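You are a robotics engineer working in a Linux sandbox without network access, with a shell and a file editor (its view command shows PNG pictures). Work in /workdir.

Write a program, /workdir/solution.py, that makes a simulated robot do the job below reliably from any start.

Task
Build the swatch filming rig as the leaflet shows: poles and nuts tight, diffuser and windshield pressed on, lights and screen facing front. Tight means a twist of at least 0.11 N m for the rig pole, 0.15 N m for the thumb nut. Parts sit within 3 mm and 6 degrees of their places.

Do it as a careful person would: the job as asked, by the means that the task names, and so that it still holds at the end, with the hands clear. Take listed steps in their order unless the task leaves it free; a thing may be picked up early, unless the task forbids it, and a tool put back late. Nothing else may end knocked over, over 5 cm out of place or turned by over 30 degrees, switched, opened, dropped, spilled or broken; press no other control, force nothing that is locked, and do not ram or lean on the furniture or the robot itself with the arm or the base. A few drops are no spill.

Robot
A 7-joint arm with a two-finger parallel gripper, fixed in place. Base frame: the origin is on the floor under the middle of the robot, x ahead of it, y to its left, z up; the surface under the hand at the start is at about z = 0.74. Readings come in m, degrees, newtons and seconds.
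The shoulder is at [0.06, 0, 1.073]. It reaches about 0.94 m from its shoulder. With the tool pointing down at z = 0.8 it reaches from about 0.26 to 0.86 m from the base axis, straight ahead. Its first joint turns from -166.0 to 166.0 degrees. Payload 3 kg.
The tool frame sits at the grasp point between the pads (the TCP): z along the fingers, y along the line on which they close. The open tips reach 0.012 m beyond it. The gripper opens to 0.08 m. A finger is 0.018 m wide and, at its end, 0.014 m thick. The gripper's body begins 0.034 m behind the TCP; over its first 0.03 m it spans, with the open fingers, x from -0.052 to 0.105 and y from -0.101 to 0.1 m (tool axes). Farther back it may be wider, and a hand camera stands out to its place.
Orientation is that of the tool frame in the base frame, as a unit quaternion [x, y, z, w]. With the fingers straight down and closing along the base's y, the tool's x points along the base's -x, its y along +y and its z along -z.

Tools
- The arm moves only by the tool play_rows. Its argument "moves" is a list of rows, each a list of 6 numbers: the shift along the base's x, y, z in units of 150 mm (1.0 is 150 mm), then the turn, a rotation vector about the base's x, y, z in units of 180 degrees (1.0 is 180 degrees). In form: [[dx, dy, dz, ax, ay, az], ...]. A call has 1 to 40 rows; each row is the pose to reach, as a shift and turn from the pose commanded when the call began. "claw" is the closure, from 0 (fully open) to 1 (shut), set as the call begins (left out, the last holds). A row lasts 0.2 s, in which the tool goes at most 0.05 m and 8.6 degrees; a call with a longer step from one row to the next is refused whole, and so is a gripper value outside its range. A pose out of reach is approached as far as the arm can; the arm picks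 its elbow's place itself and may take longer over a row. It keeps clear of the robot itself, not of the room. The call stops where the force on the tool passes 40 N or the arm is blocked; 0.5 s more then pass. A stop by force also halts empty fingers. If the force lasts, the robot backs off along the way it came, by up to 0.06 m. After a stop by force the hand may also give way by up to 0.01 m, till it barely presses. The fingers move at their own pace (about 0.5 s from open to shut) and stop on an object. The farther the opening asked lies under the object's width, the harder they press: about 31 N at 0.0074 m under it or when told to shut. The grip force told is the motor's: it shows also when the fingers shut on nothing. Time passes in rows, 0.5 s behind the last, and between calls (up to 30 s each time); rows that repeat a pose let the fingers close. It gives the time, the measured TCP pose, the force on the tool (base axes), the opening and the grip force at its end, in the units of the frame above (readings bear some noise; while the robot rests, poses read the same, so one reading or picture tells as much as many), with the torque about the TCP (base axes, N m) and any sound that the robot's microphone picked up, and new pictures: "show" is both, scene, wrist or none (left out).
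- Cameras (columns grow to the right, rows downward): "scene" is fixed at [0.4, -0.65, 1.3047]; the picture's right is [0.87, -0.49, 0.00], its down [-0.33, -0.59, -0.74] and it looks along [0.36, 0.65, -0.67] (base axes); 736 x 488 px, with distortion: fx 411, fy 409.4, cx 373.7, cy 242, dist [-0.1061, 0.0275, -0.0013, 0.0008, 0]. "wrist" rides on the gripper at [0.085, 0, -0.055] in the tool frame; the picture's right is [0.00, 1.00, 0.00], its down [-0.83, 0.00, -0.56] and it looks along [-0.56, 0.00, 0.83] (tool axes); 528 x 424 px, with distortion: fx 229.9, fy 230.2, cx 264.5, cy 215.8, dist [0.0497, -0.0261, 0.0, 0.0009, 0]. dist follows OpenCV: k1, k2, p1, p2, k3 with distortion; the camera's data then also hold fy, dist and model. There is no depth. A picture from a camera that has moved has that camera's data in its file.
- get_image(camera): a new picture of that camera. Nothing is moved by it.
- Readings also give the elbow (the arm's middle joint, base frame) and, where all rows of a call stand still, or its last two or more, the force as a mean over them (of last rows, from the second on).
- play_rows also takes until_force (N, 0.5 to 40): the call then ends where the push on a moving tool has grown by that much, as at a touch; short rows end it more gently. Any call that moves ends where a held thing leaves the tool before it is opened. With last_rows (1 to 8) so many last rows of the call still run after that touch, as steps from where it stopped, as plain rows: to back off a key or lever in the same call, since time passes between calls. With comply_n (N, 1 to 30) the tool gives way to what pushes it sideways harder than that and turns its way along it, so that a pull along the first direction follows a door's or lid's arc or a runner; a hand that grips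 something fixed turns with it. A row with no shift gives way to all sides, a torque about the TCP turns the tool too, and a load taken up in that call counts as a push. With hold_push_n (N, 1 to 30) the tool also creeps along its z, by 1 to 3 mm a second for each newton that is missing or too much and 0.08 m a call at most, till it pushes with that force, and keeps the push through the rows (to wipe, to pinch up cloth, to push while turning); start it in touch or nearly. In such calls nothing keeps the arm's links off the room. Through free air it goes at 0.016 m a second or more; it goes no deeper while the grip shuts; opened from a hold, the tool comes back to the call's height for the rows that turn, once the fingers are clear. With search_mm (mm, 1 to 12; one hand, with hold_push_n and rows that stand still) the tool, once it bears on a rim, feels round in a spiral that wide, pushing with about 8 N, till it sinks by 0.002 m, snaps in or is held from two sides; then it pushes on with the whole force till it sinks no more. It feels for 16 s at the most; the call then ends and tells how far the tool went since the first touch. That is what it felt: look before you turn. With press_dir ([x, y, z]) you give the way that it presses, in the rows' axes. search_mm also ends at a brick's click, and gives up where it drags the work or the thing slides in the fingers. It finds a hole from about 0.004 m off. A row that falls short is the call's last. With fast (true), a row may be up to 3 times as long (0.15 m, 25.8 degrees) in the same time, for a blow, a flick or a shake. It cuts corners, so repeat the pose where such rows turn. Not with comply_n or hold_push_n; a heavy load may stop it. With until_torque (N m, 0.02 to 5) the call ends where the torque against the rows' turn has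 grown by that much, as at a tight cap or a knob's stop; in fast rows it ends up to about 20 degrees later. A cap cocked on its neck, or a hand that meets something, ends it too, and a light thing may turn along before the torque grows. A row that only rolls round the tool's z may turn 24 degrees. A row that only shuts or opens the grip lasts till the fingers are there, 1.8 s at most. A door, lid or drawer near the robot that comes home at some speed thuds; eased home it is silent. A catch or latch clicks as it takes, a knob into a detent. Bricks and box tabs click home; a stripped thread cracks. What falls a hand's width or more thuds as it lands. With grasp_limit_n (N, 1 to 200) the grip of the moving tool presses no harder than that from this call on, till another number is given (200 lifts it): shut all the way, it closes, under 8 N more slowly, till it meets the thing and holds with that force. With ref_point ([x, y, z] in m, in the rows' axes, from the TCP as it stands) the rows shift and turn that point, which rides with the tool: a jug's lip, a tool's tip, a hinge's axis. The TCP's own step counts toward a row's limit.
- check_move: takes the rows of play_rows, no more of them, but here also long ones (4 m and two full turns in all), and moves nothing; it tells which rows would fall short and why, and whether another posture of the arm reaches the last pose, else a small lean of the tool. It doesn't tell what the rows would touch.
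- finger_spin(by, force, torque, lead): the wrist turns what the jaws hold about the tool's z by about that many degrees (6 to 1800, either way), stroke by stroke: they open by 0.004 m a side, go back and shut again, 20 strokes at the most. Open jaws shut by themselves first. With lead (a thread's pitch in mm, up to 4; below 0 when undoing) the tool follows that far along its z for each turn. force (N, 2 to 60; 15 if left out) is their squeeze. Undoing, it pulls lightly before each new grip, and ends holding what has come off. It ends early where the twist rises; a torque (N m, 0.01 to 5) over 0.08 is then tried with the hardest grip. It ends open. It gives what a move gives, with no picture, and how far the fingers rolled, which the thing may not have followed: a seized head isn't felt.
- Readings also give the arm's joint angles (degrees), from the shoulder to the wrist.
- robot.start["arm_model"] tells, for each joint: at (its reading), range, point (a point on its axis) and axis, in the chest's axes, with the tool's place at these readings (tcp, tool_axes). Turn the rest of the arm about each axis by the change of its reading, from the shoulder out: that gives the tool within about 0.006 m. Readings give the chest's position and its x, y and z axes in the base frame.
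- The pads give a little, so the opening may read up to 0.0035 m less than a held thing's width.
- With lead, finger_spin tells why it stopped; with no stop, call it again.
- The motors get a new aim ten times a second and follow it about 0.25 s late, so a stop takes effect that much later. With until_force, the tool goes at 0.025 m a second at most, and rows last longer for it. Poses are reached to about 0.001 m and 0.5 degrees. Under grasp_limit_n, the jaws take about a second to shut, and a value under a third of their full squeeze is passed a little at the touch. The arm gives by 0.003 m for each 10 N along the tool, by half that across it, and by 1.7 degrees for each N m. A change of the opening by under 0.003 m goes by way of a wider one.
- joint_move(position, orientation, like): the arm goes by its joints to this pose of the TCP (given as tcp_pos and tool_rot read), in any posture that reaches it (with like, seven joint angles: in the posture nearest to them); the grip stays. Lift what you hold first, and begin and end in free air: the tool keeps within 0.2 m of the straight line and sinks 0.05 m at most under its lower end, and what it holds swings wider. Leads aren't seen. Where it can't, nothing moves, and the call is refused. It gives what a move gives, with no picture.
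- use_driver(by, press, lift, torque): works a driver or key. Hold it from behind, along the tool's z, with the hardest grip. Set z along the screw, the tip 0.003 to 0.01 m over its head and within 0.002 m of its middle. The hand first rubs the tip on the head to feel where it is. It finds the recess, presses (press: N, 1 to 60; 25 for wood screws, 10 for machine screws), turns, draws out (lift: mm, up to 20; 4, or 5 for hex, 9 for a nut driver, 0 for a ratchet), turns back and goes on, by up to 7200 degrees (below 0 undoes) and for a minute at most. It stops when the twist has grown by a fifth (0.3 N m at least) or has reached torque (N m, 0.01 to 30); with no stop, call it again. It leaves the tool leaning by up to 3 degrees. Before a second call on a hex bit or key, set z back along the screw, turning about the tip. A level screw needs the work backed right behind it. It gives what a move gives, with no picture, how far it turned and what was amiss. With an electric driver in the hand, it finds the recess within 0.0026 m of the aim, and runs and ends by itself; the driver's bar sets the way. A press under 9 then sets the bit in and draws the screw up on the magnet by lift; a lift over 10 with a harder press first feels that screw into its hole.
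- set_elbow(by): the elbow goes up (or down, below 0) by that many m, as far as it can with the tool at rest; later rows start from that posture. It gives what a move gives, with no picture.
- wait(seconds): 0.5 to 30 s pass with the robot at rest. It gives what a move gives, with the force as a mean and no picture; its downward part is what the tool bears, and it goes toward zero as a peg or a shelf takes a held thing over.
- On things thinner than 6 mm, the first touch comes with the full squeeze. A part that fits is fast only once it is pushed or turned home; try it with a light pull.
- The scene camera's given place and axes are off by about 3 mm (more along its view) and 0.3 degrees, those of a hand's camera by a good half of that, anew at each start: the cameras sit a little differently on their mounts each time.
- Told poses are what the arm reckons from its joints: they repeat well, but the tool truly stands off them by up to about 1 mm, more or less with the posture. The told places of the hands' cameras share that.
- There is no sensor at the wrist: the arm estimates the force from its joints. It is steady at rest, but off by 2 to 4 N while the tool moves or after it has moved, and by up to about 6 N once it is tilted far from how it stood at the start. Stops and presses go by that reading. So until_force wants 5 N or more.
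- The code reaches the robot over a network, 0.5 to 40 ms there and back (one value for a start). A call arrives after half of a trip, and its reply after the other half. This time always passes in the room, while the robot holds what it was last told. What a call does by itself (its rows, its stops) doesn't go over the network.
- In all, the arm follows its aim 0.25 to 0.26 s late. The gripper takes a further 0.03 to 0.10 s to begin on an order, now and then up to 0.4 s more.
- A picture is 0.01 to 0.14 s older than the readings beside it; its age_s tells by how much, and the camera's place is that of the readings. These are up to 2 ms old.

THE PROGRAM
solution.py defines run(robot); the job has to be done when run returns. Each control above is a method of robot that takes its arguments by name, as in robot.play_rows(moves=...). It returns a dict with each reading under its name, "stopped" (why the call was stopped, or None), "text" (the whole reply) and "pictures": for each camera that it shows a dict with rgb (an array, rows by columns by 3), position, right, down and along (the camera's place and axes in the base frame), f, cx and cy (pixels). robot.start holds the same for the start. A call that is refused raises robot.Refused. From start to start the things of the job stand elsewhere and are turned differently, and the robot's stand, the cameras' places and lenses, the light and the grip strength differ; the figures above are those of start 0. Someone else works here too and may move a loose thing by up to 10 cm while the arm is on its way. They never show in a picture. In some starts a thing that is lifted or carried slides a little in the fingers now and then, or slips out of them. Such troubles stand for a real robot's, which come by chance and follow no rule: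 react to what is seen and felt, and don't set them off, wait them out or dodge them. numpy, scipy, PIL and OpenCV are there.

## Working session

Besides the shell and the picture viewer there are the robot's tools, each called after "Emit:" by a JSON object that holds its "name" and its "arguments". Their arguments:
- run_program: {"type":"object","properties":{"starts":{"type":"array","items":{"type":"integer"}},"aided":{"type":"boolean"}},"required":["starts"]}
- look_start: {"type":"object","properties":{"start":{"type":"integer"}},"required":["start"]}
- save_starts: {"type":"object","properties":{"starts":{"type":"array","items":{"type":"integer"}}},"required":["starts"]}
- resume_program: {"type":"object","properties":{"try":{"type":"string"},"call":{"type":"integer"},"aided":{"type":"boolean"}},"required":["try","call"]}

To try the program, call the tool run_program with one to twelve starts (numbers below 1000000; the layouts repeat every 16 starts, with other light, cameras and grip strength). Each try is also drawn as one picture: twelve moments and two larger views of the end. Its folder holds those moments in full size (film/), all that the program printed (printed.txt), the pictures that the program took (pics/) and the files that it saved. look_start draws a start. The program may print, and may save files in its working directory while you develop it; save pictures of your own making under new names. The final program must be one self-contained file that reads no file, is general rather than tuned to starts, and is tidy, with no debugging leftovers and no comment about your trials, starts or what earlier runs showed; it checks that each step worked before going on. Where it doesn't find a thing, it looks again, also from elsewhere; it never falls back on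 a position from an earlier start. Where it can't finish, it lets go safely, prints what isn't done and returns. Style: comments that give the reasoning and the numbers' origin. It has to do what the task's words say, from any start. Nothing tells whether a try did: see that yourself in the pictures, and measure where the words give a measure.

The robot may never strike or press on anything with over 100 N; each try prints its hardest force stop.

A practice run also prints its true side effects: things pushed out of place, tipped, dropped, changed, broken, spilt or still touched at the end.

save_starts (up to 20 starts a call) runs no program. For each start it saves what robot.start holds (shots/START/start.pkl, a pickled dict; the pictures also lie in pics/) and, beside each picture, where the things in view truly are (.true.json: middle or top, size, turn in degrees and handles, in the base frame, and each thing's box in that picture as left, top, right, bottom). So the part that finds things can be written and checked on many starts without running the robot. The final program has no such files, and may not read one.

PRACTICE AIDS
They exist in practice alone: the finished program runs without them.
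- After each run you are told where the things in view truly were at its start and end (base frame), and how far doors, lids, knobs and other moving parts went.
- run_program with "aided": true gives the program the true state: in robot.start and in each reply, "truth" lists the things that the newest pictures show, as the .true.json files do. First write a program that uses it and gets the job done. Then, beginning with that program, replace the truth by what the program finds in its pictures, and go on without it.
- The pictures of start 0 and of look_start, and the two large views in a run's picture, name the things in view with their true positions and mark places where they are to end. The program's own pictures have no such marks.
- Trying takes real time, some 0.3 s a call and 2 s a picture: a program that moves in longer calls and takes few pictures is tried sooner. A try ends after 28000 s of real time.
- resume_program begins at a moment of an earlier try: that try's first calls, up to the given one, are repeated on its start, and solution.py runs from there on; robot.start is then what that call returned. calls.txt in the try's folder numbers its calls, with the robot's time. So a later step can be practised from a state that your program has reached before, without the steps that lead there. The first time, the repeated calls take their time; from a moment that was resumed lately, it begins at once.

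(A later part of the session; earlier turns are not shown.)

```bash
cd /workdir && cat src/b_parts.py src/dev1.py mk1.sh x_dif.py
```

```text
# ----------------------------------------------------------------------------- the kit
# Sizes are measured on close pictures of the parts. A part's x runs to the right and its y to
# the back as the leaflet draws it, z up from its lowest face; the two rings have z along the
# direction in which they shine.

# Where a part may be pinched: closing axis, width there, points between the pads, reluctance.
Grip = namedtuple("Grip", "axis width anchors cost", defaults=[0.0])
# How a part may be found: the axis that points up, and how high it stands in which holder.
Rest = namedtuple("Rest", "up height holder", defaults=[0.0, None])


class Kind(Shape):
    """A kind of part.

    steady: how it may be set down. rough: turns that the shutting fingers may give it, with the width
    that they then span. turns: in how many turns about z it fits alike. sunk: fingers keep above this z.
    """

    def __init__(self, name, *solids, rests=(Rest(Z),), steady=(), grips=(), rough=(), turns=1, sunk=-99, **more):
        super().__init__(*solids, **more)
        self.name, self.rests, self.steady, self.grips, self.rough, self.sunk = name, rests, steady, grips, rough, sunk
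        self.alike = np.array([turn(Z, 360 * k / turns) for k in range(turns)])

    def resting(self, up, height=0.0):
        """Its pose when it rests over the base frame's origin with the given axis up."""
        pose = turn(X, 180) if up[2] < 0 else turn(unit(np.cross(up, Z)), angle(up, Z))
        x, y, _ = carry(pose, self.middle)
        return shift(-x, -y, TABLE + height - carry(pose, self.points)[:, 2].min()) @ pose


def rests(*ups):
    return [Rest(up) for up in ups]


DECK = 24.0                     # height of the foot's top
STUD_X, STUD_Y = 95.0, 30.0     # the foot's two studs
POLE_BODY = 75.0
BAR_TOP = 16.0
SOCKET_X = 60.0                 # the bar's outer sockets; a third lies between them
PEG, PEG_LENGTH = 11.4, 12.0    # the square peg of the microphone and both lights
RING_PEG_END = 147.0            # from the ring light's centre
RING_FACE, GROOVE = 16.0, 3.0
ROUND = 24                      # the turns in which a round part is tried

PARTS_BLOCK = Shape(Box((-83, 27), 44, (-6, 12.5), "wood", 2.0))
FILTER_HOLDER = Shape(Box(60, 40, (-4, 15), "wood", 2.0))
PHONE_STAND = Shape(Box(100, 56, (-6, 20.5), "wood", 2.0))
REMOTE_HOLDER = Kind("remote's holder", Box(50, 40, (-4, 12), "wood", 2.0), turns=2)

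FOOT = Kind(
    "rig foot", Box(230, 120, (0, DECK), "dark", 1.0),
    *[Round([(3, DECK), (3, 32), (2.2, 33)], at=(x, STUD_Y)) for x in (-STUD_X, STUD_X)],
    marks=[rim(62, 25, (0, 20, DECK - 0.5)), rim(76, 11, (0, -40, DECK - 0.5)), rim(32, 12, (80, -30, DECK - 0.5))],
    step=6)
POLE = Kind(
    "rig pole", Round([(11, 0), (11, POLE_BODY)], "metal"), Round([(3, POLE_BODY), (3, 98), (2, 99)]),
    rests=rests(Z, X), steady=[Z], turns=ROUND, grips=[Grip(Y, 22, [66 * Z, 52 * Z])])
BATTERY = Kind(
    "battery pack", Box(60, 23, (0, 34), "white", 2.5), rests=rests(Z, Y, X), steady=[Z], turns=2,
    grips=[Grip(Y, 23, [20 * Z]), Grip(X, 60, [20 * Z], 0.5)])
BAR = Kind(
    "cross bar", Box(220, 26, (0, BAR_TOP), "dark", 1.0),
    marks=[rim(12.5, 12.5, (x, 0, BAR_TOP - 0.5)) for x in (-SOCKET_X, 0, SOCKET_X)],
    rough=[(nudged(np.eye(4), 0, by * X, -13 * np.sign(by) * Y), 26) for by in (-10, -5, 5, 10)],
    rests=rests(Z, Y), steady=[Z, Y], turns=2,
    grips=[Grip(Y, 26, [8 * Z]), *[Grip(Y, 26, [(-x, 0, 8), (x, 0, 8)], cost) for x, cost in ((30, 1), (60, 5))]])
NUT = Kind(
    "thumb nut", Round([(12.7, 0), (12.7, 15.8)], "red", bevel=1.0), rests=rests(Z, X), steady=[Z], turns=ROUND,
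    grips=[Grip(Y, 25.5, [7.5 * Z])])
MICROPHONE = Kind(
    "microphone", Box(PEG, PEG, (0, PEG_LENGTH), bevel=0.5), Round([(10.4, PEG_LENGTH), (10.4, 45)], "blue", bevel=1.2),
    Round([(7.9, 45), (7.9, 64), (5.5, 69)], "metal"), rests=rests(Z, X), steady=[Z], turns=4,
    grips=[Grip(turn(Z, by)[:3, 0], 20.8, [34 * Z]) for by in range(0, 90, 15)])
BARE_PEG = Shape(MICROPHONE.solids[0])
FILL_LIGHT = Kind(
    "fill light", Box(PEG, PEG, (0, PEG_LENGTH), bevel=0.5), Round([(8.5, PEG_LENGTH), (8.5, 30)]),
    Box(39.6, (-8.2, 13.8), (30, 70), "dark", 1.0),
    *[Box((20 * side, 23 * side), (-16, 2), (30, 70), "dark", 0.4) for side in (-1, 1)],
    *[Box((16.3 * side, 20 * side), (-16, -13), (30, 70), "dark", 0.4) for side in (-1, 1)],
    Box(40, (-16, -8), (30, 33), "dark", 0.4), decals=[Box(34, (-9, -7), (33, 67), "diodes")],
    rests=[Rest(Z, 6, PARTS_BLOCK), *rests(-Y, Y, X, -X, -Z, Z)], steady=[-Y, Y],
    grips=[Grip(X, 46, [(0, -6, 54)])])
FILTER = Kind(
    "colour filter", Box(38, 3, (0, 50), "orange", 0.3), rests=[Rest(Z, 4, FILTER_HOLDER), Rest(Y)], steady=[Y],
    turns=2, grips=[Grip(Y, 3, [42 * Z]), Grip(X, 38, [42 * Z], 2.0)])
WINDSHIELD = Kind(
    "foam windshield", Round([(12, 0), (14.1, 3), (14.6, 17), (14.2, 28.5), (11, 33.7), (1, 35.5)], "pink"),
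    rests=rests(Z, X), steady=[Z], turns=ROUND, grips=[Grip(Y, 28, [17 * Z])])
# The ring light's face lies at the bottom of a groove, which takes the diffuser with 1 mm of play.
RING_LIGHT = Kind(
    "ring light", Round([(62, 0), (62, RING_FACE + GROOVE)], "dark", bore=60.7, bevel=0),
    Round([(40.2, 0), (40.2, RING_FACE + GROOVE)], "dark", bore=38, bevel=0),
    Round([(60.3, RING_FACE), (60.3, RING_FACE + 0.5)], "cream", bore=40.6, bevel=0),
    Round([(61, 0), (61, RING_FACE)], "dark", bore=40),
    Box(22, (PEG_LENGTH - RING_PEG_END, -60), (0, RING_FACE), "dark"),
    Box(PEG, (-RING_PEG_END, PEG_LENGTH - RING_PEG_END), (8 - PEG / 2, 8 + PEG / 2), bevel=0.5),
    creases=False, sought=("dark", "cream"), rests=rests(Z, -Z), steady=[Z, -Z],
    grips=[Grip(X, 22, [(0, -78, 8), (0, -90, 8)]), Grip(X, 24, [(-50, 0, 9), (50, 0, 9)], 1.0)])
DIFFUSER = Kind(
    "diffuser ring", Round([(59, 0), (59, 11)], "milky", bore=41), steady=[Z], turns=ROUND, sunk=GROOVE,
    grips=[Grip(X, 18, [(50, 0, 6.3), (50, 0, 7.3)])])
REMOTE = Kind(
    "shutter remote", Box(30, 9.5, (0, 50), "yellow", 2.5), decals=[Box(15, 10, (26, 42), "dark"), Box(9, 10, (11, 20))],
    rests=[Rest(Z), Rest(Z, 4, REMOTE_HOLDER), *rests(Y, X)], steady=[Z], turns=2,
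    rough=[(turn(Z, by), 32) for by in (-40, -20, 20, 40)], grips=[Grip(X, 30, [36 * Z]), Grip(Y, 9.5, [40 * Z], 1.0)])
PHONE = Kind(
    "phone", Box(74, 9, (0, 146), "teal", 3.0), decals=[Box(70, (-5, -4), (3, 143), "dark")], sought=("dark", "teal"),
    rests=[Rest(Z, 6, PHONE_STAND), *rests(-Y, Y)], steady=[-Y],
    grips=[Grip(X, 74, [125 * Z, 105 * Z]), Grip(Y, 9, [125 * Z], 1.0)])
# The leaflet is a board that leans back by 30 degrees. It is found by its dark last picture.
LEAFLET = Shape(Box(420, (0, 3), (-1, 304), bevel=0), step=8)
LEAFLET_PICTURE = Kind("leaflet", Box((61, 191), (-0.3, 0), (11.5, 78.5), "dark", 0),
                       sought=("dark", "red", "teal", "pink"), rests=[Rest(turn(X, 30)[:3, 2], 17)])

# One step of the leaflet. seat: the part's place in the foot's frame. guides: what it has to
# meet. entry: how far it slides from the first touch to its seat. torque: how tight, in N m.
Step = namedtuple("Step", "name kind seat guides entry torque", defaults=[0.0])
BAR_SEAT = shift(0, STUD_Y, DECK + POLE_BODY)
SOCKET = BAR_SEAT @ shift(0, 0, BAR_TOP - PEG_LENGTH)
RING_SEAT = SOCKET @ shift(0, RING_FACE / 2, RING_PEG_END) @ turn(X, 90)
# The leaflet's panels, in order. Within a panel the order is free; the low part had best come
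# first, as the tall ones would be in the hand's way. Torques are half as much again as asked for.
PANELS = [
    [Step("battery pack", BATTERY, shift(0, 20, 12), ["foot"], 12),
     Step("left pole", POLE, shift(-STUD_X, STUD_Y, DECK), ["foot"], 9, 0.2),
     Step("right pole", POLE, shift(STUD_X, STUD_Y, DECK), ["foot"], 9, 0.2)],
    [Step("cross bar", BAR, BAR_SEAT, ["left pole", "right pole"], 24)],
    [Step("left nut", NUT, BAR_SEAT @ shift(-STUD_X, 0, BAR_TOP), ["left pole", "cross bar"], 8, 0.23),
     Step("right nut", NUT, BAR_SEAT @ shift(STUD_X, 0, BAR_TOP), ["right pole", "cross bar"], 8, 0.23)],
    [Step("fill light", FILL_LIGHT, SOCKET @ shift(SOCKET_X, 0, 0), ["cross bar"], PEG_LENGTH),
     Step("microphone", MICROPHONE, SOCKET @ shift(-SOCKET_X, 0, 0), ["cross bar"], PEG_LENGTH)],
    [Step("colour filter", FILTER, SOCKET @ shift(SOCKET_X, -10.5, 33), ["fill light"], 37),
     Step("windshield", WINDSHIELD, SOCKET @ shift(-SOCKET_X, 0, 44), ["microphone"], 24)],
    [Step("ring light", RING_LIGHT, RING_SEAT, ["cross bar"], PEG_LENGTH)],
    [Step("diffuser", DIFFUSER, RING_SEAT @ shift(0, 0, RING_FACE), ["ring light"], GROOVE)],
    [Step("shutter remote", REMOTE, shift(80, -30, 8), ["foot"], 16),
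     Step("phone", PHONE, shift(0, -40, 6), ["foot"], 18)]]
STEPS = [step for panel in PANELS for step in panel]

import pickle,time,traceback,os
np.set_printoptions(precision=2,suppress=True,linewidth=200)
KINDS={k.name:k for k in list(globals().values()) if isinstance(k,Kind)}
SHAPES={n:k for n,k in list(globals().items()) if isinstance(k,Shape) and n.isupper()}
NAME={id(k):n for n,k in SHAPES.items()}
def brief(r):
    skip=('joint angles','elbow','chest','joints allow','tool_rot','moment','grip_force','tcp_pos','t:')
    return ' | '.join(l[:110] for l in r['text'].split('\n') if not l.startswith(skip)).replace('wrist_force','F').replace('finger_gap','gap').replace('the force on the tool changed by as much as was asked; the commanded pose now lies on the','FORCE')
class Spy:
    def __init__(s,robot): s.r=robot; s.start=robot.start; s.Refused=robot.Refused; s.n=0; s.truth=robot.start.get('truth') or []; s.pic=None
    def __getattr__(s,n):
        def call(**k):
            s.n+=1
            try: r=getattr(s.r,n)(**k)
            except s.Refused as e: print('   !',s.n,n,'REFUSED',e); raise
            if n=='get_image': s.truth=r.get('truth') or []; s.pic=r['pictures'][k['camera']]
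            elif r['stopped'] and 'as was asked' not in r['text'] and n!='finger_spin' or 'heard' in r['text'] or 'reach' in r['text']: print('   !',s.n,n,brief(r))
            return r
        return call
_fit=fit
QUIET=[0]
def fit(bodies,views,*a,**k):
    m=_fit(bodies,views,*a,**k)
    if not QUIET[0]: print('   fit',NAME[id(bodies[0].shape)],len(bodies),len(views),m)
    return m
def quiet(f):
    def g(*a,**k):
        QUIET[0]+=1
        try: return f(*a,**k)
        finally: QUIET[0]-=1
    return g
settle=quiet(settle); Builder.seen_in_hand=quiet(Builder.seen_in_hand)
_find=Search.find
def find(s,kind,others):
    r,f=_find(s,kind,others); print('  FIND',kind.name,len(s.views),'%.2f'%r,f and (f[0].middle.round(),round(bearing(f[0].pose[:3,0])),f[0].pose[2,:3].round(),len(f))); return r,f
Search.find=find
class Dev(Builder):
    last={}
    def look(s):
        v=super().look(); c=dict(s.robot.pic); c.update(n=s.robot.n,tool=s.arm.pose,gap=s.arm.gap,truth=s.robot.truth,mount=s.mount.told@s.mount.error,told=s.mount.told,held=s.held and (NAME[id(s.held.shape)],s.held.pose),bodies=[(NAME[id(b.shape)],b.pose) for b in s.bodies()],by=traceback.extract_stack()[-2].name)
        c['rgb']=cv2.imencode('.png',np.ascontiguousarray(c['rgb']))[1]; pickle.dump(c,open('shots.pkl','ab'))
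        if s.held:
            b=Body(s.held.shape,s.arm.pose@s.held.pose); t=s.near(b)
            if t: print('   look',s.robot.n,'held true-est',(1000*np.array(t['centre'])-b.middle)@s.arm.pose[:3,:3],'tilt',t['tilt'],'est %.0f'%angle(b.pose[:3,2],Z),'gap %.1f'%s.arm.gap)
        for t in s.robot.truth:
            L=s.last.setdefault(t['name'],[]); p=1000*np.array(t['centre'])
            if not(s.held and s.held.shape.name==t['name']) and min([norm(p-q) for q in L]+[norm(p-b.middle) for n,b in s.rig.items() if n!='foot']+[99])>8:
                if len(L)>=1+(t['name'] in('rig pole','thumb nut')): print('  TRUE MOVE',s.robot.n,t['name'],L[-1],p,t['tilt'],'tcp',s.arm.pose[:3,3].round())
                L.append(p)
        return v
    def near(s,b):
        T=[t for t in s.robot.truth if t['name']==b.shape.name]
        return min(T,key=lambda t:norm(1000*np.array(t['centre'])-b.middle)) if T else None
    def note(s,tag,goal):
        if tag=='slid': return print('   slid',s.held.shape.name,*[x[[0,2,4]] for x in goal])
        if tag=='peg':
            t=s.near(goal)
            if t:
                print('   peg',s.robot.n,'true',t['yaw']%90,'est %.0f'%(bearing(goal.pose[:3,0])%90))
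                if CHEAT: goal.pose=shift(goal.pose[:3,3])@turn(Z,t['yaw'])
            return
        if s.held: s.kind=s.held.shape; print('  ',tag,s.robot.n,*difference(goal,s.arm.pose@s.held.pose),brief(s.arm.reply))
        if tag=='down' and s.robot.truth: s.look()
        if tag!='spin':
            b=Body(s.kind,goal); t=s.near(b); f=s.near(s.foot); R=s.foot.pose[:3,:3]
            if t: print('  ',tag,'true-goal',(1000*np.array(t['centre'])-b.middle)@R,t['yaw'],t['tilt'],f and ('foot',(1000*np.array(f['centre'])-s.foot.middle)@R,f['yaw'],f['tilt']))
        if tag=='left': print('   left rate',rate(list(s.rig.values())[-1],s.rig_views,s.bodies()))
    def confirm(s,part,view):
        sh=np.mgrid[-4:5:2,-4:5:2,:1].reshape(3,-1).T
        print('   confirm',s.robot.n,*['%s%s=%.0f'%('*'*(b is part),NAME[id(b.shape)][:5].lower(),100*rate(b,[view],s.bodies(),sh).max()) for b in [s.foot,*s.loose] if s.in_plain_view(b,view,400)])
        super().confirm(part,view)
    def approach(s,part,plan):
        T=part.pose@plan.tool; print(' pick',part.shape.name,s.robot.n,'cost %.1f tilt %.0f gap %.0f'%(plan.cost,angle(T[:3,2],-Z),plan.gap),plan.tool[:3,3].round(),plan.posture.round(),plan.way,plan.target is not None and plan.target[:3,3].round())
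        super().approach(part,plan)
    def advance(s,steps):
        s.save(); print('STEP',steps[0].name,s.robot.n,s.arm.reply['t'],time.ctime()[11:19],flush=True)
        if steps[0].name==STOP: raise KeyboardInterrupt
        super().advance(steps)
    troubles=0
    def recover(s):
        s.save(); print('RECOVER',s.robot.n); s.troubles+=1
        if s.troubles>PATIENCE: raise KeyboardInterrupt
        super().recover()
    def save(s):
        def e(b): return b and (NAME[id(b.shape)],b.pose)
        pickle.dump(dict(n=s.robot.n,told=s.mount.told,error=s.mount.error,rig={n:e(b) for n,b in s.rig.items()},seats=s.seats,loose=list(map(e,s.loose)),fix=list(map(e,s.fixtures)),held=e(s.held),width=s.width,borders=s.borders,clutter=s.clutter,aim=s.arm.aim,kin=s.kinematics.__dict__),open('state%d.pkl'%s.robot.n,'wb'))
    def restore(s,p):
        def e(x): return x and Body(SHAPES[x[0]],x[1])
        d=pickle.load(open(p,'rb')); s.robot.n=d['n']; s.mount.told,s.mount.error=d['told'],d['error']; s.arm.aim=d['aim']; s.kinematics.__dict__=d['kin']
        s.rig={n:e(x) for n,x in d['rig'].items()}; s.seats=d['seats']; s.loose=list(map(e,d['loose'])); s.fixtures=list(map(e,d['fix'])); s.borders,s.clutter,s.held,s.width=d['borders'],d['clutter'],e(d['held']),d['width']
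def run(robot):
    robot=Spy(robot)
    if RESUME: robot.start={**pickle.load(open('/workdir/shots/0/start.pkl','rb')),**{k:v for k,v in robot.start.items() if k!='pictures'}}
    b=Dev(robot)
    try:
        b.restore(RESUME) if RESUME else b.survey()
        b.save(); print('mount',b.mount.error[:3,3],rotvec(b.mount.error),len(b.clutter),robot.n,time.ctime()[11:19])
        HOOK(b)
        for panel in PANELS: b.build(panel)
        b.save(); print('DONE',robot.n,time.ctime()[11:19])
    except BaseException: print(traceback.format_exc())
    print(' '*2500)
PATIENCE=2; RESUME=None; STOP=None; CHEAT=False; HOOK=lambda b:None
cat src/a_geom.py src/b_parts.py src/c_view.py src/d_arm.py src/e_plan.py src/f_find.py src/g_build.py src/dev1.py - > solution.py
def HOOK(b):
    arm=b.arm
    ring=b.rig['ring light']; ring.pose=ring.pose@shift(0,0,1); b.seats['ring light']=b.seats['ring light']@shift(0,0,1)
    dif=[p for p in b.loose if p.shape is DIFFUSER][0]; step=PANELS[6][0]
    g=grasps_of(DIFFUSER); g.cost[:]+=angle(g.poses[:,:3,2],-Z)/4
    plan=plan_transfer(b.room(dif),dif,b.foot.pose@step.seat@shift(0,0,8),False)
    b.pick(dif,plan)
    goal,views=b.bring(ring.pose@shift(0,0,24),ring.pose[:3,2],5); spin=turn(Z,bearing((inv(ring.pose)@goal)[:3,0]))
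    R0=ring.pose; R=R0[:3,:3]; H=b.held.pose
    def lean(t): return R0@shift(0,-141,0)@turn(X,-t)@shift(0,141,0)
    def at(t,u,h,f): return lean(t)@shift(SIDE,-59+u,16+h)@turn(X,f)@shift(0,59,0)@spin@inv(H)
    def tell(tag):
        F=np.array(arm.reply.get('mean force',arm.reply['wrist_force']))@R; sn=arm.snaps; st=arm.reply['stopped']
        b.look(); T={t['name']:t for t in b.robot.truth}
        r,d=[carry(inv(R0),1000*np.array(T[n]['centre'])) for n in('ring light','diffuser ring')]
        t=np.degrees(np.arcsin((9.5-r[2])/98.5)); rel=carry(inv(lean(t))@R0,d)-[r[0]*1.43,0,21.5]
        print('X',tag,b.robot.n,'F',F.round(1),'snaps',sn,bool(st),'ring',r.round(1),T['ring light']['tilt'],'dif',rel.round(1),T['diffuser ring']['tilt'],b.held and b.held.shape is DIFFUSER and (d-carry(inv(R0)@arm.pose@H,5.5*Z)).round(1))
    b.move(at(0,3,8,0),3); tell('off')
    b.move(at(10,3,.5,8),1.2); tell('in')
    arm.move(at(10,-6,.5,8),.8,until_force=5); tell('down')
    u=carry(inv(lean(10))@arm.pose@H@inv(spin),(0,-59,0))[1]+59; print('X u',u)
    arm.play([at(10,u+.3,.5,f) for f in spread(0,8,.5)[::-1]]); tell('flat')
    b.held=None; arm.stay(3,gap=30); tell('open')
    arm.move_by(30*R0[:3,2],4); tell('away')
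    ring.pose=lean(8.5); d=b.rig['diffuser']=Body(DIFFUSER,ring.pose@shift(0,0,17))
    P=np.array([ring.pose@turn(Z,a)@shift(0,52,14)@turn(X,90)@turn(Z,f) for a in range(-60,61,15) for f in (0,180)])
    c,q=b.room(ring,d).costs(P,45); k=c.argmin(); print('X pinch',k,c[k])
    arm.stay(gap=45); b.travel(P[k]@shift(0,0,-50),q[k]); tell('over')
    b.move(P[k],5); tell('round')
    arm.stay(2,gap=0,grasp_limit_n=60); tell('pinched'); print('X gap',arm.gap)
    G=inv(ring.pose)@P[k]
    arm.play([lean(t)@G for t in spread(0,8.5,.5)[::-1]]); tell('upright')
    arm.move_by(-6*Z,1,until_force=6); tell('pressed')
    arm.stay(2,gap=45); tell('open'); b.back_off(); b.robot.wait(seconds=10); tell('later')
    raise KeyboardInterrupt
SIDE=0
```

```bash
cd /workdir && cat src/e_plan.py src/d_arm.py
```

```text
# ----------------------------------------------------------------------------- planning

SLACK = 6.0         # room between each open finger and the part
BACK_OFF = 25.0     # the last stretch of an approach runs along the fingers
AMPLE = 25.0        # more clearance than this earns nothing
AWKWARD = 3.0       # a pick that costs more than this has little room or is near a joint's end
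REGRASP = 3.0       # the cost of having to take hold of a part once more
LOW = 40.0          # things lower than this pass under the hand's body, and don't topple if shoved

Grasps = namedtuple("Grasps", "poses width cost")
# What to do next with a part. tool: the hand's pose in the part's frame when it comes to it with
# that gap. Then it either shoves the part a way, or holds it at grasp and takes it to the rig,
# or to a target on the table if there is one.
Plan = namedtuple("Plan", "cost tool gap posture way grasp width target", defaults=[np.inf] + [None] * 7)


def opening(width):
    return int(min(FULL_GAP, round(width + 2 * SLACK)))


@functools.cache
def grasps_of(kind):
    """Tool poses in a part's frame: every grip from all round its closing axis, at several depths."""
    pad = np.array([(x, 0, z) for x in spread(-8, 8, 2) for z in spread(-5, 11, 2)])
    found = []
    for grip in kind.grips:
        sides = [side for across in (Z, np.cross(Z, grip.axis)) for side in (across, -across)]
        poses = []
        for tilt, anchor in itertools.product(np.arange(0, 360, 7.5), grip.anchors):
            ahead = turn(grip.axis, tilt)[:3, 2]
            lifts = [0 * Z] + [by * up for up in sides if dot(up, ahead) < -0.55 for by in (3, 6, 8.5, 10.5, 12)]
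            for lift, closing in itertools.product(lifts, (grip.axis, -grip.axis)):
                poses.append(shift(anchor + lift - 3 * ahead))
                poses[-1][:3, :3] = np.stack([np.cross(closing, ahead), closing, ahead], 1)
        poses = np.array(poses)
        hand = hand_shape(round(grip.width))
        poses = poses[gaps_to(poses, hand.bounds[2:], kind.points).min(1) > 1.9]
        poses = poses[carry_each(poses, hand.corners[:16])[:, 2].min(1) > kind.sunk]
        pressed = [kind.distance(carry_each(poses, pad + side * (grip.width / 2 - 1.2) * Y).transpose(0, 2, 1)) < 0
                   for side in (-1, 1)]
        cover = np.min(np.sum(pressed, 2), 0)
        cover = cover / cover.max()
        found += [(pose, grip.width, grip.cost + 3 * (1 - share) ** 2)
                  for pose, share in zip(poses, cover) if share > 0.3]
    return Grasps(*map(np.array, zip(*found)))


def gaps_to(poses, bounds, points):
    """How far the points keep from each of the boxes that ride on each pose (up to a few cm)."""
    gaps = np.full((len(poses), len(bounds)), 2 * AMPLE, np.float32)
    middles, halves = bounds.mean(1).astype(np.float32), (bounds[:, 1] - bounds[:, 0]).astype(np.float32) / 2
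    points = points.astype(np.float32)
    for first in range(0, len(poses), 24):
        part = poses[first:first + 24]
        back = inv(part).astype(np.float32)
        centres, extents = carry_each(part, middles), np.abs(part[:, :3, :3]) @ halves.T + AMPLE + 6
        lows, highs = (centres - extents).min(0).T, (centres + extents).max(0).T
        for k, (middle, half) in enumerate(zip(middles, halves)):
            near = points[((points > lows[k]) & (points < highs[k])).all(1)]
            if len(near):
                excess = np.abs(carry_each(back, near) - middle[:, None]) - half[:, None]
                gaps[first:first + 24, k] = outside(excess.transpose(0, 2, 1)).min(1)
    return gaps


def thinned(points, step):
    return points[np.unique((points // step).astype(int), axis=0, return_index=True)[1]]


class Room:
    """What the arm has to keep clear of: the table, the bodies on it and the walls."""

    def __init__(self, kinematics, bodies, borders, clutter=np.zeros((0, 3))):
        # Any border of the table is taken for a wall, unless the robot stands beyond it.
        self.kinematics, self.borders = kinematics, borders
        self.walls = [(normal, offset) for normal, offset in borders if offset > 0]
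        points = np.concatenate([body.points for body in bodies] + [clutter])
        self.points = thinned(points[np.argsort(-points[:, 2])], 5)

    def box_gaps(self, poses, shape):
        corners = carry_each(poses, shape.corners).reshape(len(poses), 3, -1, 8)
        gaps = gaps_to(poses, shape.bounds, self.points)
        for normal, offset in self.walls:
            gaps = np.minimum(gaps, offset - np.einsum("c,ncbk->nbk", normal, corners).max(2))
        return gaps, corners[:, 2].min(2) - TABLE

    def clearance(self, poses, postures, gap, held=None):
        """The room to spare about hand and arm, after allowing for how well each bit is known."""
        gaps, heights = self.box_gaps(poses, hand_shape(gap))
        # The fingers are near what was measured, so less will do for them, and least under their tips.
        beside = gaps_to(shift(8 * Z) @ poses, hand_shape(gap).bounds[:4], self.points)
        spare = [3 * beside.min(1) - 4, 25 * (np.minimum(gaps, heights)[:, :4].min(1) - 1.2),
                 gaps[:, 4:].min(1) - 6, 2.5 * heights[:, 4:].min(1) - 10]
        centres, radii = self.kinematics.balls(postures)
        high = self.points[self.points[:, 2] > (centres[..., 2] - radii).min() - AMPLE]
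        if len(high):
            spare.append((KDTree(high).query(centres, distance_upper_bound=100)[0] - radii).min(1))
        spare += [(offset - centres @ normal - radii).min(1) for normal, offset in [(-Z, -TABLE), *self.walls]]
        if held is not None:
            spare.append(np.min(self.box_gaps(poses @ held.pose, held.shape), (0, 2)) - 2)
        return np.minimum(np.min(spare, 0), AMPLE)

    def costs(self, poses, gap):
        """How awkward it is to open or shut the fingers at each pose, and the postures for it."""
        costs, postures = np.full(len(poses), np.inf), np.zeros((len(poses), 7))
        tilt = angle(poses[:, :3, 2], -Z)
        lowest = (poses[:, 2, :3] @ hand_shape(gap).corners.T).min(1) + poses[:, 2, 3]
        left = np.flatnonzero((tilt < 95) & (lowest > TABLE + 1.2))
        if len(left):
            postures[left], ease = self.kinematics.inverse(poses[left])
            left, ease = left[ease > 0.2], ease[ease > 0.2]
        spare = np.full(len(left), AMPLE)
        for back, up in ((0, 0), (BACK_OFF, 0), (BACK_OFF, 50)):
            if len(left):
                there = shift(up * Z) @ poses[left] @ shift(-back * Z)
                near, easy = self.kinematics.follow(there, postures[left])
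                ease, spare = np.minimum(ease, easy), np.minimum(spare, self.clearance(there, near, gap))
                keep = (ease > 0.2) & (spare > 0)
                left, ease, spare = left[keep], ease[keep], spare[keep]
        if len(left):
            camera_low = np.maximum(-poses[left, 2, 0], 0)
            costs[left] = (4 * (1 - np.minimum(ease, 1)) ** 2 + 4 * (1 - spare / AMPLE) ** 3 + 6 * np.exp(-spare / 3)
                           + 0.5 * (tilt[left] / 45) ** 2 + camera_low)
        return costs, postures

    def grasp_costs(self, kind, pose, loose, upright=False, span=0):
        """For each grasp of a part at a pose: its cost, and the best tool pose and posture among those alike."""
        grasps = grasps_of(kind)
        poses = pose @ kind.alike[:, None] @ grasps.poses
        costs, postures = np.full(poses.shape[:2], np.inf), np.zeros(poses.shape[:2] + (7,))
        usable = np.abs(poses[..., 2, 1]) < 0.05 if loose else np.ones(poses.shape[:2], bool)
        if upright:
            usable &= (poses[..., 2, 2] < -0.999) & (norm(grasps.poses[:, :2, 3]) < 0.1)
        for width in set(grasps.width):
            chosen = usable & (grasps.width == width)
            costs[chosen], postures[chosen] = self.costs(poses[chosen], opening(max(width, span)))
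        best = costs.argmin(0), np.arange(costs.shape[1])
        return costs[best] + grasps.cost / 2, poses[best], postures[best]

    def headroom(self, spots):
        """How far it is from each spot to the nearest thing that isn't low."""
        return KDTree(self.points[self.points[:, 2] > TABLE + LOW, :2]).query(spots[..., :2])[0]

    def free_spots(self, radius, count=3):
        """Roomy places on the table at a handy distance, the best first."""
        spots = np.mgrid[-200:900:20, -900:900:20].reshape(2, -1).T.astype(float)
        distance = norm(spots - self.kinematics.shoulder[:2])
        free = KDTree(self.points[:, :2]).query(spots)[0]
        inside = np.min([offset - spots @ normal[:2] for normal, offset in self.borders], 0)
        worth = np.minimum(free, radius + 40) + np.minimum(self.headroom(spots), 190) / 2 - np.abs(distance - 560) / 3
        worth[(inside < radius + 25) | (free < 0.6 * radius + 15) | (free > 200) | (distance < 360)] = -np.inf
        chosen = []
        while len(chosen) < count and np.isfinite(worth.max()):
            chosen.append(spots[worth.argmax()])
            worth[norm(spots - chosen[-1]) < 110] = -np.inf
        return chosen

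    def viewpoint(self, target, views, gap, others, elevations=(35, 55)):
        """The tool pose and posture from which a look at some points adds most to the given views."""
        last, middle = views[-1], target.mean(0)
        eye = carry(inv(last.carrier), last.eye)
        sideways = unit(np.cross(middle - self.kinematics.shoulder, Z))
        poses = np.array([
            shift(middle - distance * (turn(Z, yaw) @ turn(Y, elevation))[:3, 0]) @ turn(sideways, outward)
            @ turn(Z, yaw + askew) @ turn(Y, min(elevation - 45, 0)) @ DOWN @ shift(-eye)
            for distance, elevation, yaw, askew, outward
            in itertools.product((150, 200, 260, 340), elevations, range(0, 360, 20), (-25, 0, 25), (0, 25))])

        def knowledge(eyes):
            # Left and right edges check each other, so a picture tells most about the sideways direction.
            level = unit(np.cross(eyes - middle, Z))
            axes = np.stack([level, np.cross(level, unit(eyes - middle)) / 2.5], 2)
            return axes @ axes.transpose(0, 2, 1) / (100 + norm(eyes - middle))[:, None, None] ** 2

        eyes = carry_each(poses, eye[None])[..., 0]
        known = knowledge(np.array([view.eye for view in views])).sum(0)
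        shown = last.sees(carry(last.carrier, carry_each(inv(poses), target).transpose(0, 2, 1)), margin=15).mean(1)
        costs = np.log(np.einsum("nii->n", inv(known + knowledge(eyes))[:, :2, :2])) + 4 * (1 - shown)
        postures, ease = self.kinematics.inverse(poses)
        costs += 2 * (1 - np.minimum(ease, 1)) ** 2 + np.abs(postures[:, 4]) / 200
        best = np.inf, None
        for k in np.argsort(costs):
            if costs[k] < best[0] and ease[k] > 0.2 and self.clearance(poses[[k]], postures[[k]], gap)[0] >= AMPLE:
                hidden = np.any([other.blocks(eyes[k], target + 5 * unit(eyes[k] - target), 0) for other in others], 0)
                best = min(best, (costs[k] + 4 * hidden.mean(), k))
        return None if best[1] is None else (poses[best[1]], postures[best[1]])

    def route(self, start, start_posture, end, end_posture, gap, held=None):
        """The lowest clear way between two poses, as (pose, posture) stops for moves by the joints."""
        def raised(pose, posture, level):
            inward = unit((self.kinematics.shoulder - pose[:3, 3]) * (X + Y))
            poses = np.array([shift((level - pose[2, 3]) * Z + by * inward) @ pose for by in (0, 30, 60, 100, -50)])
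            postures, ease = self.kinematics.follow(poses, posture)
            return [(p, q) for p, q, e in zip(poses, postures, ease) if e > 0.15 and level > pose[2, 3] + 10][:1]

        best = -np.inf, None
        for level in np.arange(min(start[2, 3], end[2, 3]), TABLE + 560, 40):
            stops = [(start, start_posture), *raised(start, start_posture, level),
                     *raised(end, end_posture, level), (end, end_posture)]
            path = np.concatenate([np.linspace(a, b, 2 + int(np.abs((b - a) / [1, 1, 2, 1, 3, 3, 6]).max() / 1.2))
                                   for (_, a), (_, b) in zip(stops, stops[1:])])
            poses = self.kinematics.forward(path)[0]
            spare = self.clearance(poses, path, gap, held)
            # Near its ends a way can't have more room than the ends have.
            wanted = np.min([np.full(len(path), AMPLE - 5)] + [
                spare[k] - 3 + 0.15 * norm(poses[:, :3, 3] - poses[k, :3, 3]) for k in (0, -1)], 0)
            margin = (spare - wanted).min()
            if margin >= 0:
                return stops[1:]
            if margin > best[0] and spare.min() > min(spare[0], spare[-1], 3) - 3:
                best = margin, stops[1:]
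        return best[1]


def cheapest(plans):
    return min(plans, key=lambda plan: plan.cost, default=Plan())


def plan_transfer(room, part, goal, upright):
    """The first move on the cheapest way to a goal; it leads over the table if no grasp suits both ends."""
    kind, grasps = part.shape, grasps_of(part.shape)
    place = room.grasp_costs(kind, goal, False, upright)[0]
    picks = [(0, *room.grasp_costs(kind, part.pose, True))]
    if picks[0][1].min() > AWKWARD:
        picks += [(span, *room.grasp_costs(kind, part.pose @ by, True, span=span)) for by, span in kind.rough]
    easiest = min(pick[1].min() for pick in picks)

    def transfers(onward, target):
        for (nudge, _), (span, costs, poses, postures) in zip([(np.eye(4), 0), *kind.rough], picks):
            k = (costs + onward).argmin()
            yield Plan((costs + onward)[k] + bool(span), inv(part.pose) @ poses[k], opening(max(grasps.width[k], span)),
                       postures[k], None, inv(part.pose @ nudge) @ poses[k], grasps.width[k], target)

    best, stages = next(transfers(place, None)), []
    for spot, up in itertools.product(room.free_spots(kind.radius), kind.steady):
        if best.cost <= easiest + place.min() + REGRASP + 1.5:
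            break
        for yaw in range(0, 360 // (len(kind.alike) if up[2] else 1), 30):
            pose = shift(*spot, 0) @ turn(Z, yaw) @ kind.resting(up)
            if room.box_gaps(pose[None], kind)[0].min() > 12:
                costs = room.grasp_costs(kind, pose, True)[0]
                stages.append((pose, costs, (costs + place).min() + REGRASP))
        for pose, costs, onward in stages:
            onward = min(onward, *[(costs + other[1]).min() + REGRASP + other[2] for other in stages])
            best = cheapest([best, *transfers(costs + onward, pose)])
    if easiest > AWKWARD + REGRASP and part.points[:, 2].max() < TABLE + LOW:
        def cost_at(pose):
            # Even where it still can't be gripped, it is better off farther from the tall things.
            gain = np.diff([room.headroom(carry(at, kind.middle)) for at in (part.pose, pose)])[0]
            return min(room.grasp_costs(kind, pose, True)[0].min(), 40 - gain / 5 if gain > 5 else np.inf)

        shove = plan_shove(room, part, cost_at, 80)
        best = cheapest([best, shove._replace(cost=shove.cost + REGRASP + place.min())])
    return best


def plan_shove(room, body, cost_at, farthest):
    """The best way to shove a body along the table, given the cost of working with it at a pose."""
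    def room_at(way):
        return Body(body.shape, shift(way) @ body.pose).distance(room.points).min()

    points, up, plans = body.points - body.middle, body.pose[2, :3], []
    for by in range(0, 360, 90 if yaw_sector(body.shape, up) else 30):
        # Two fingers apart, square to a face, keep the body from turning.
        yaw = turn(Z, bearing(body.pose[:3, np.abs(up).argmin()]) + by)
        ahead, across = yaw[:3, :2].T
        gap = int(min(FULL_GAP, 0.4 * np.ptp(points @ across)))
        face = body.middle * (X + Y) + (points @ ahead).min() * ahead + (TABLE + 7) * Z
        leads, leans, flips = np.array(list(itertools.product((5, 7, 10, 14), range(-30, 21, 10), (0, 180)))).T
        poses = np.array([shift(face - (9 + lead) * ahead) @ yaw @ turn(Y, lean) @ turn(Z, flip) @ DOWN @ shift(-12 * Z)
                          for lead, lean, flip in zip(leads, leans, flips)])
        costs, postures = Room(room.kinematics, [body], room.borders, room.points).costs(poses, gap)
        for length in range(10, farthest + 1, 10):
            way = length * ahead
            if np.isinf(costs.min()) or room_at(way) < min(room_at(0 * way), 3) or not within(
                    room.borders, body.points + way, 10).all():
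                break
            both = np.maximum(costs, room.costs(shift(way) @ poses, gap)[0]) + leads / 100
            k = both.argmin()
            plans.append(Plan(both[k] + length / 50 + cost_at(shift(way) @ body.pose), inv(body.pose) @ poses[k], gap,
                              postures[k], way + leads[k] * ahead))
    return cheapest(plans)


# ----------------------------------------------------------------------------- the arm

DOWN = np.diag([-1.0, 1.0, -1.0, 1.0])      # fingers down, the camera looking along +x
FULL_GAP = 80.0
# The links' lengths, read off arm_model, and the elbow's angle when the wrist is farthest out.
UPPER_ARM, FOREARM, ELBOW_ASIDE, WRIST_ASIDE, WRIST_BACK = 316.0, 384.0, 82.5, 88.0, 207.0
STRETCHED = 26.8


@functools.cache
def hand_shape(gap):
    """The hand in the tool frame: four blocks for the fingers, then the body, camera and flange."""
    fingers = [Box(width, (side * (gap / 2 + inner), side * (gap / 2 + outer)), z)
               for width, inner, outer, z in ((18, 0, 15, (-6, 12)), (21, 6, 25, (-34, -6))) for side in (-1, 1)]
    return Shape(*fingers, Box(34, 204, (-50, -34)), Box(54, 208, (-100, -50)), Box((-52, 0), 44, (-100, -44)),
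                 Box((68, 112), 44, (-90, -44)), Box((0, 85), 30, (-105, -70)), Box((-88, 45), 90, (-165, -100)),
                 step=100)


@functools.cache
def hand_in_view(gap):
    return Shape(*hand_shape(gap).solids[:6], step=100)


class Kinematics:
    """The arm's geometry, worked out for many postures (rows of seven joint angles) at once."""

    def __init__(self, start):
        model, chest = start["arm_model"], 1000 * np.array(start["chest position"])
        self.zero, self.limits = np.array(model["at"]), np.array(model["range"]).T
        self.points, self.axes = chest + 1000 * np.array(model["point"]), unit(np.array(model["axis"]))
        self.tool = told_pose(start)
        self.shoulder = self.points[0]

    def forward(self, postures):
        """The tool's poses, and each joint's point and axis."""
        link, points, axes = np.tile(np.eye(4), (len(postures), 1, 1)), [], []
        for point, axis, change in zip(self.points, self.axes, np.radians(postures - self.zero).T):
            points.append(link[:, :3, :3] @ point + link[:, :3, 3])
            axes.append(link[:, :3, :3] @ axis)
            twist = np.zeros((4, 4))
            twist[:3, :3], twist[:3, 3] = np.cross(np.eye(3), axis), np.cross(point, axis)
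            change = change[:, None, None]
            link = link @ (np.eye(4) + np.sin(change) * twist + (1 - np.cos(change)) * (twist @ twist))
        return link @ self.tool, np.stack(points, 1), np.stack(axes, 1)

    def linearised(self, postures, poses):
        """The Jacobians and what is missing to the poses; 300 mm count as much as a radian."""
        tool, points, axes = self.forward(postures)
        jacobian = np.concatenate([np.cross(axes, tool[:, None, :3, 3] - points) / 300, axes], 2)
        spin = np.cross(tool[:, :3, :3], poses[:, :3, :3], axis=1).sum(2) / 2
        return jacobian.transpose(0, 2, 1), np.hstack([(poses - tool)[:, :3, 3] / 300, spin])

    def follow(self, poses, near, spared=()):
        """Postures for the poses near the given ones, with their ease; a spared joint moves little."""
        poses = np.reshape(poses, (-1, 4, 4))
        postures = np.zeros((len(poses), 7)) + near
        tool = self.forward(postures)[0]
        postures[:, 6] += bearing((tool.transpose(0, 2, 1) @ poses)[:, :2, 0])
        give = np.where(np.isin(np.arange(7), spared), 0.05, 1)[:, None]
        busy = np.arange(len(poses))
        for _ in range(25):
            jacobian, error = self.linearised(postures[busy], poses[busy])
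            back = give * jacobian.transpose(0, 2, 1)
            step = np.degrees(back @ np.linalg.solve(jacobian @ back + 2e-3 * np.eye(6), error[..., None]))[..., 0]
            postures[busy] += step / np.maximum(np.abs(step).max(1, keepdims=True) / 20, 1)
            postures[:, :6] = np.clip(postures[:, :6], *self.limits[:, :6])
            postures[:, 3] = np.maximum(postures[:, 3], STRETCHED)
            busy = busy[norm(error) > 2e-4]
            if not len(busy):
                break
        middle = self.limits[:, 6].mean()
        postures[:, 6] = middle + wrap(postures[:, 6] - middle)
        reached = np.abs(self.forward(postures)[0] - poses).max(1) @ [40, 40, 40, 1] < 0.8
        return postures, np.where(reached, self.ease(postures), -1)

    def every_posture(self, poses):
        """All postures for each pose, by steps of the last joint; NaN where there is none."""
        x, y, ahead, tcp = (poses[:, None, :3, k] for k in range(4))
        roll = np.radians(np.repeat(spread(*self.limits[:, 6], 7), 2))[:, None]
        side = np.cos(roll) * y + np.sin(roll) * x
        out = np.cross(ahead, side)
        span = tcp - WRIST_BACK * ahead - WRIST_ASIDE * out - self.shoulder
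        upper, lower = np.hypot([UPPER_ARM, FOREARM], ELBOW_ASIDE)
        with np.errstate(invalid="ignore"):
            elbow = np.radians(STRETCHED) + np.arccos((dot(span, span) - upper ** 2 - lower ** 2) / (2 * upper * lower))
            along = FOREARM + UPPER_ARM * np.cos(elbow) + ELBOW_ASIDE * np.sin(elbow)
            pitch = np.arctan2(dot(span, out), dot(span, ahead)) + np.resize([-1, 1], len(roll)) * np.arccos(
                along / np.hypot(dot(span, out), dot(span, ahead)))
        forearm = np.cos(pitch)[..., None] * ahead + np.sin(pitch)[..., None] * out
        under = unit(along[..., None] * forearm - span)
        hinge = np.cross(forearm, under)
        up = np.cos(elbow)[..., None] * forearm - np.sin(elbow)[..., None] * under
        lean = np.cross(Z, up)
        lean = unit(lean) * np.sign(dot(lean, hinge))[..., None]

        def about(axis, a, b):
            return np.arctan2(dot(axis, np.cross(a, b)), dot(a, b))

        return np.degrees(np.stack(np.broadcast_arrays(
            about(Z, Y, lean), about(lean, Z, up), about(up, lean, hinge), elbow, about(forearm, hinge, side),
            pitch, roll[:, 0]), -1))

    def ease(self, postures):
        """1 or more well inside the arm's range, 0 at a joint's end or at full stretch."""
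        room = np.minimum(postures - self.limits[0], self.limits[1] - postures) / [20, 15, 20, 10, 15, 15, 15]
        return np.nan_to_num(np.minimum(room.min(-1), (postures[..., 3] - STRETCHED) / 30), nan=-1)

    def inverse(self, poses):
        """Postures and their ease: elbow straight up where that will do, else swung aside."""
        poses = np.reshape(poses, (-1, 4, 4))
        toward = bearing(poses[:, :3, 3] - WRIST_BACK * poses[:, :3, 2] - self.shoulder)
        postures, ease = self.follow(poses, np.outer(toward, np.eye(7)[0]) + [0, 25, 0, 85, 0, 60, 0], spared=2)
        hard = np.flatnonzero(ease < 0.6)
        others = self.every_posture(poses[hard])
        aside = np.abs(np.sin(np.radians(others[..., 1])) * np.sin(np.radians(others[..., 2])))
        easy = np.minimum(self.ease(others), 0.9) * np.nan_to_num(1 - 0.7 * aside ** 2 - np.abs(others[..., 4]) / 1000)
        for k, options, rated in zip(hard, others, easy):
            if rated.max() > max(ease[k], 0):
                postures[k], ease[k] = options[rated.argmax()], rated.max()
        return postures, ease

    def balls(self, postures):
        """Centres and radii of balls that hold the forearm and the wrist."""
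        _, points, axes = self.forward(postures)
        wrist, forearm, side, tool = points[:, 5], axes[:, 4], axes[:, 5], axes[:, 6]
        head = points[:, 6] + dot(wrist - points[:, 6], tool)[:, None] * tool
        centres = [head - 30 * tool, head + 20 * tool, wrist, wrist + 75 * side, wrist + 80 * side - 70 * forearm,
                   wrist + 60 * side - 140 * forearm, *[wrist - back * forearm for back in (200, 260, 320, 384)]]
        return np.stack(centres, 1), np.array([55, 52, 58, 58, 45, 45, 62, 62, 65, 70])


def told_pose(reply):
    pose = shift(1000 * np.array(reply["tcp_pos"]))
    pose[:3, :3] = Rotation.from_quat(reply["tool_rot"]).as_matrix()
    return pose


def line(start, end, step=45.0, turn_step=8.0):
    """Poses along a straight move, within what one row may do (50 mm, 8.6 degrees)."""
    offset, rotation = difference(start, end)
    count = int(np.ceil(max(norm(offset) / step, norm(rotation) / turn_step, 1)))
    return [nudged(start, offset * k / count, rotation * k / count) for k in range(1, count + 1)]


class Arm:
    """The robot's controls in this program's units. aim is the pose last commanded."""

    def __init__(self, robot):
        self.robot, self.snaps = robot, 0
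        self.take(robot.start)
        self.aim = self.pose

    def take(self, reply):
        self.reply = reply
        self.snaps += "snap" in reply["text"]
        self.pose = told_pose(reply)
        self.gap = 1000 * reply["finger_gap"]
        self.joints = np.array(reply["joint angles"])

    def arrived(self, pose):
        offset, rotation = difference(self.pose, pose)
        there = not self.reply["stopped"] and norm(offset) < 4 and norm(rotation) < 2.5
        self.aim = pose if there else self.pose
        return there

    def play(self, poses, gap=None, **options):
        """Goes through the poses; tells whether the arm got to the end of them."""
        if gap is not None:
            options["claw"] = float(np.clip(1 - gap / FULL_GAP, 0, 1))
        for first in range(0, len(poses), 40):
            part = poses[first:first + 40]
            rows = [(np.concatenate(difference(self.aim, pose)) / np.repeat([150, 180], 3)).tolist() for pose in part]
            self.take(self.robot.play_rows(moves=rows, **options))
            if not self.arrived(part[-1]):
                return False
        return True

    def swing(self, pose, posture):
        """Goes to a pose by the joints, ending in the given posture."""
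        try:
            self.take(self.robot.joint_move(
                position=(pose[:3, 3] / 1000).tolist(), like=posture.tolist(),
                orientation=Rotation.from_matrix(pose[:3, :3]).as_quat().tolist()))
        except self.robot.Refused:
            return False
        return self.arrived(pose)

    def spin(self, degrees, torque):
        """Screws on what is between the fingers (M6, so 1 mm a turn); returns why it stopped, if it did."""
        self.take(self.robot.finger_spin(by=degrees, force=20, torque=torque, lead=1.0))
        self.aim = self.pose
        return self.reply["stopped"]

    def move(self, pose, step=45.0, **options):
        return self.play(line(self.aim, pose, step), **options)

    def move_by(self, offset, step=45.0, **options):
        return self.move(shift(offset) @ self.aim, step, **options)

    def stay(self, rows=1, **options):
        return self.play([self.aim] * rows, **options)
```

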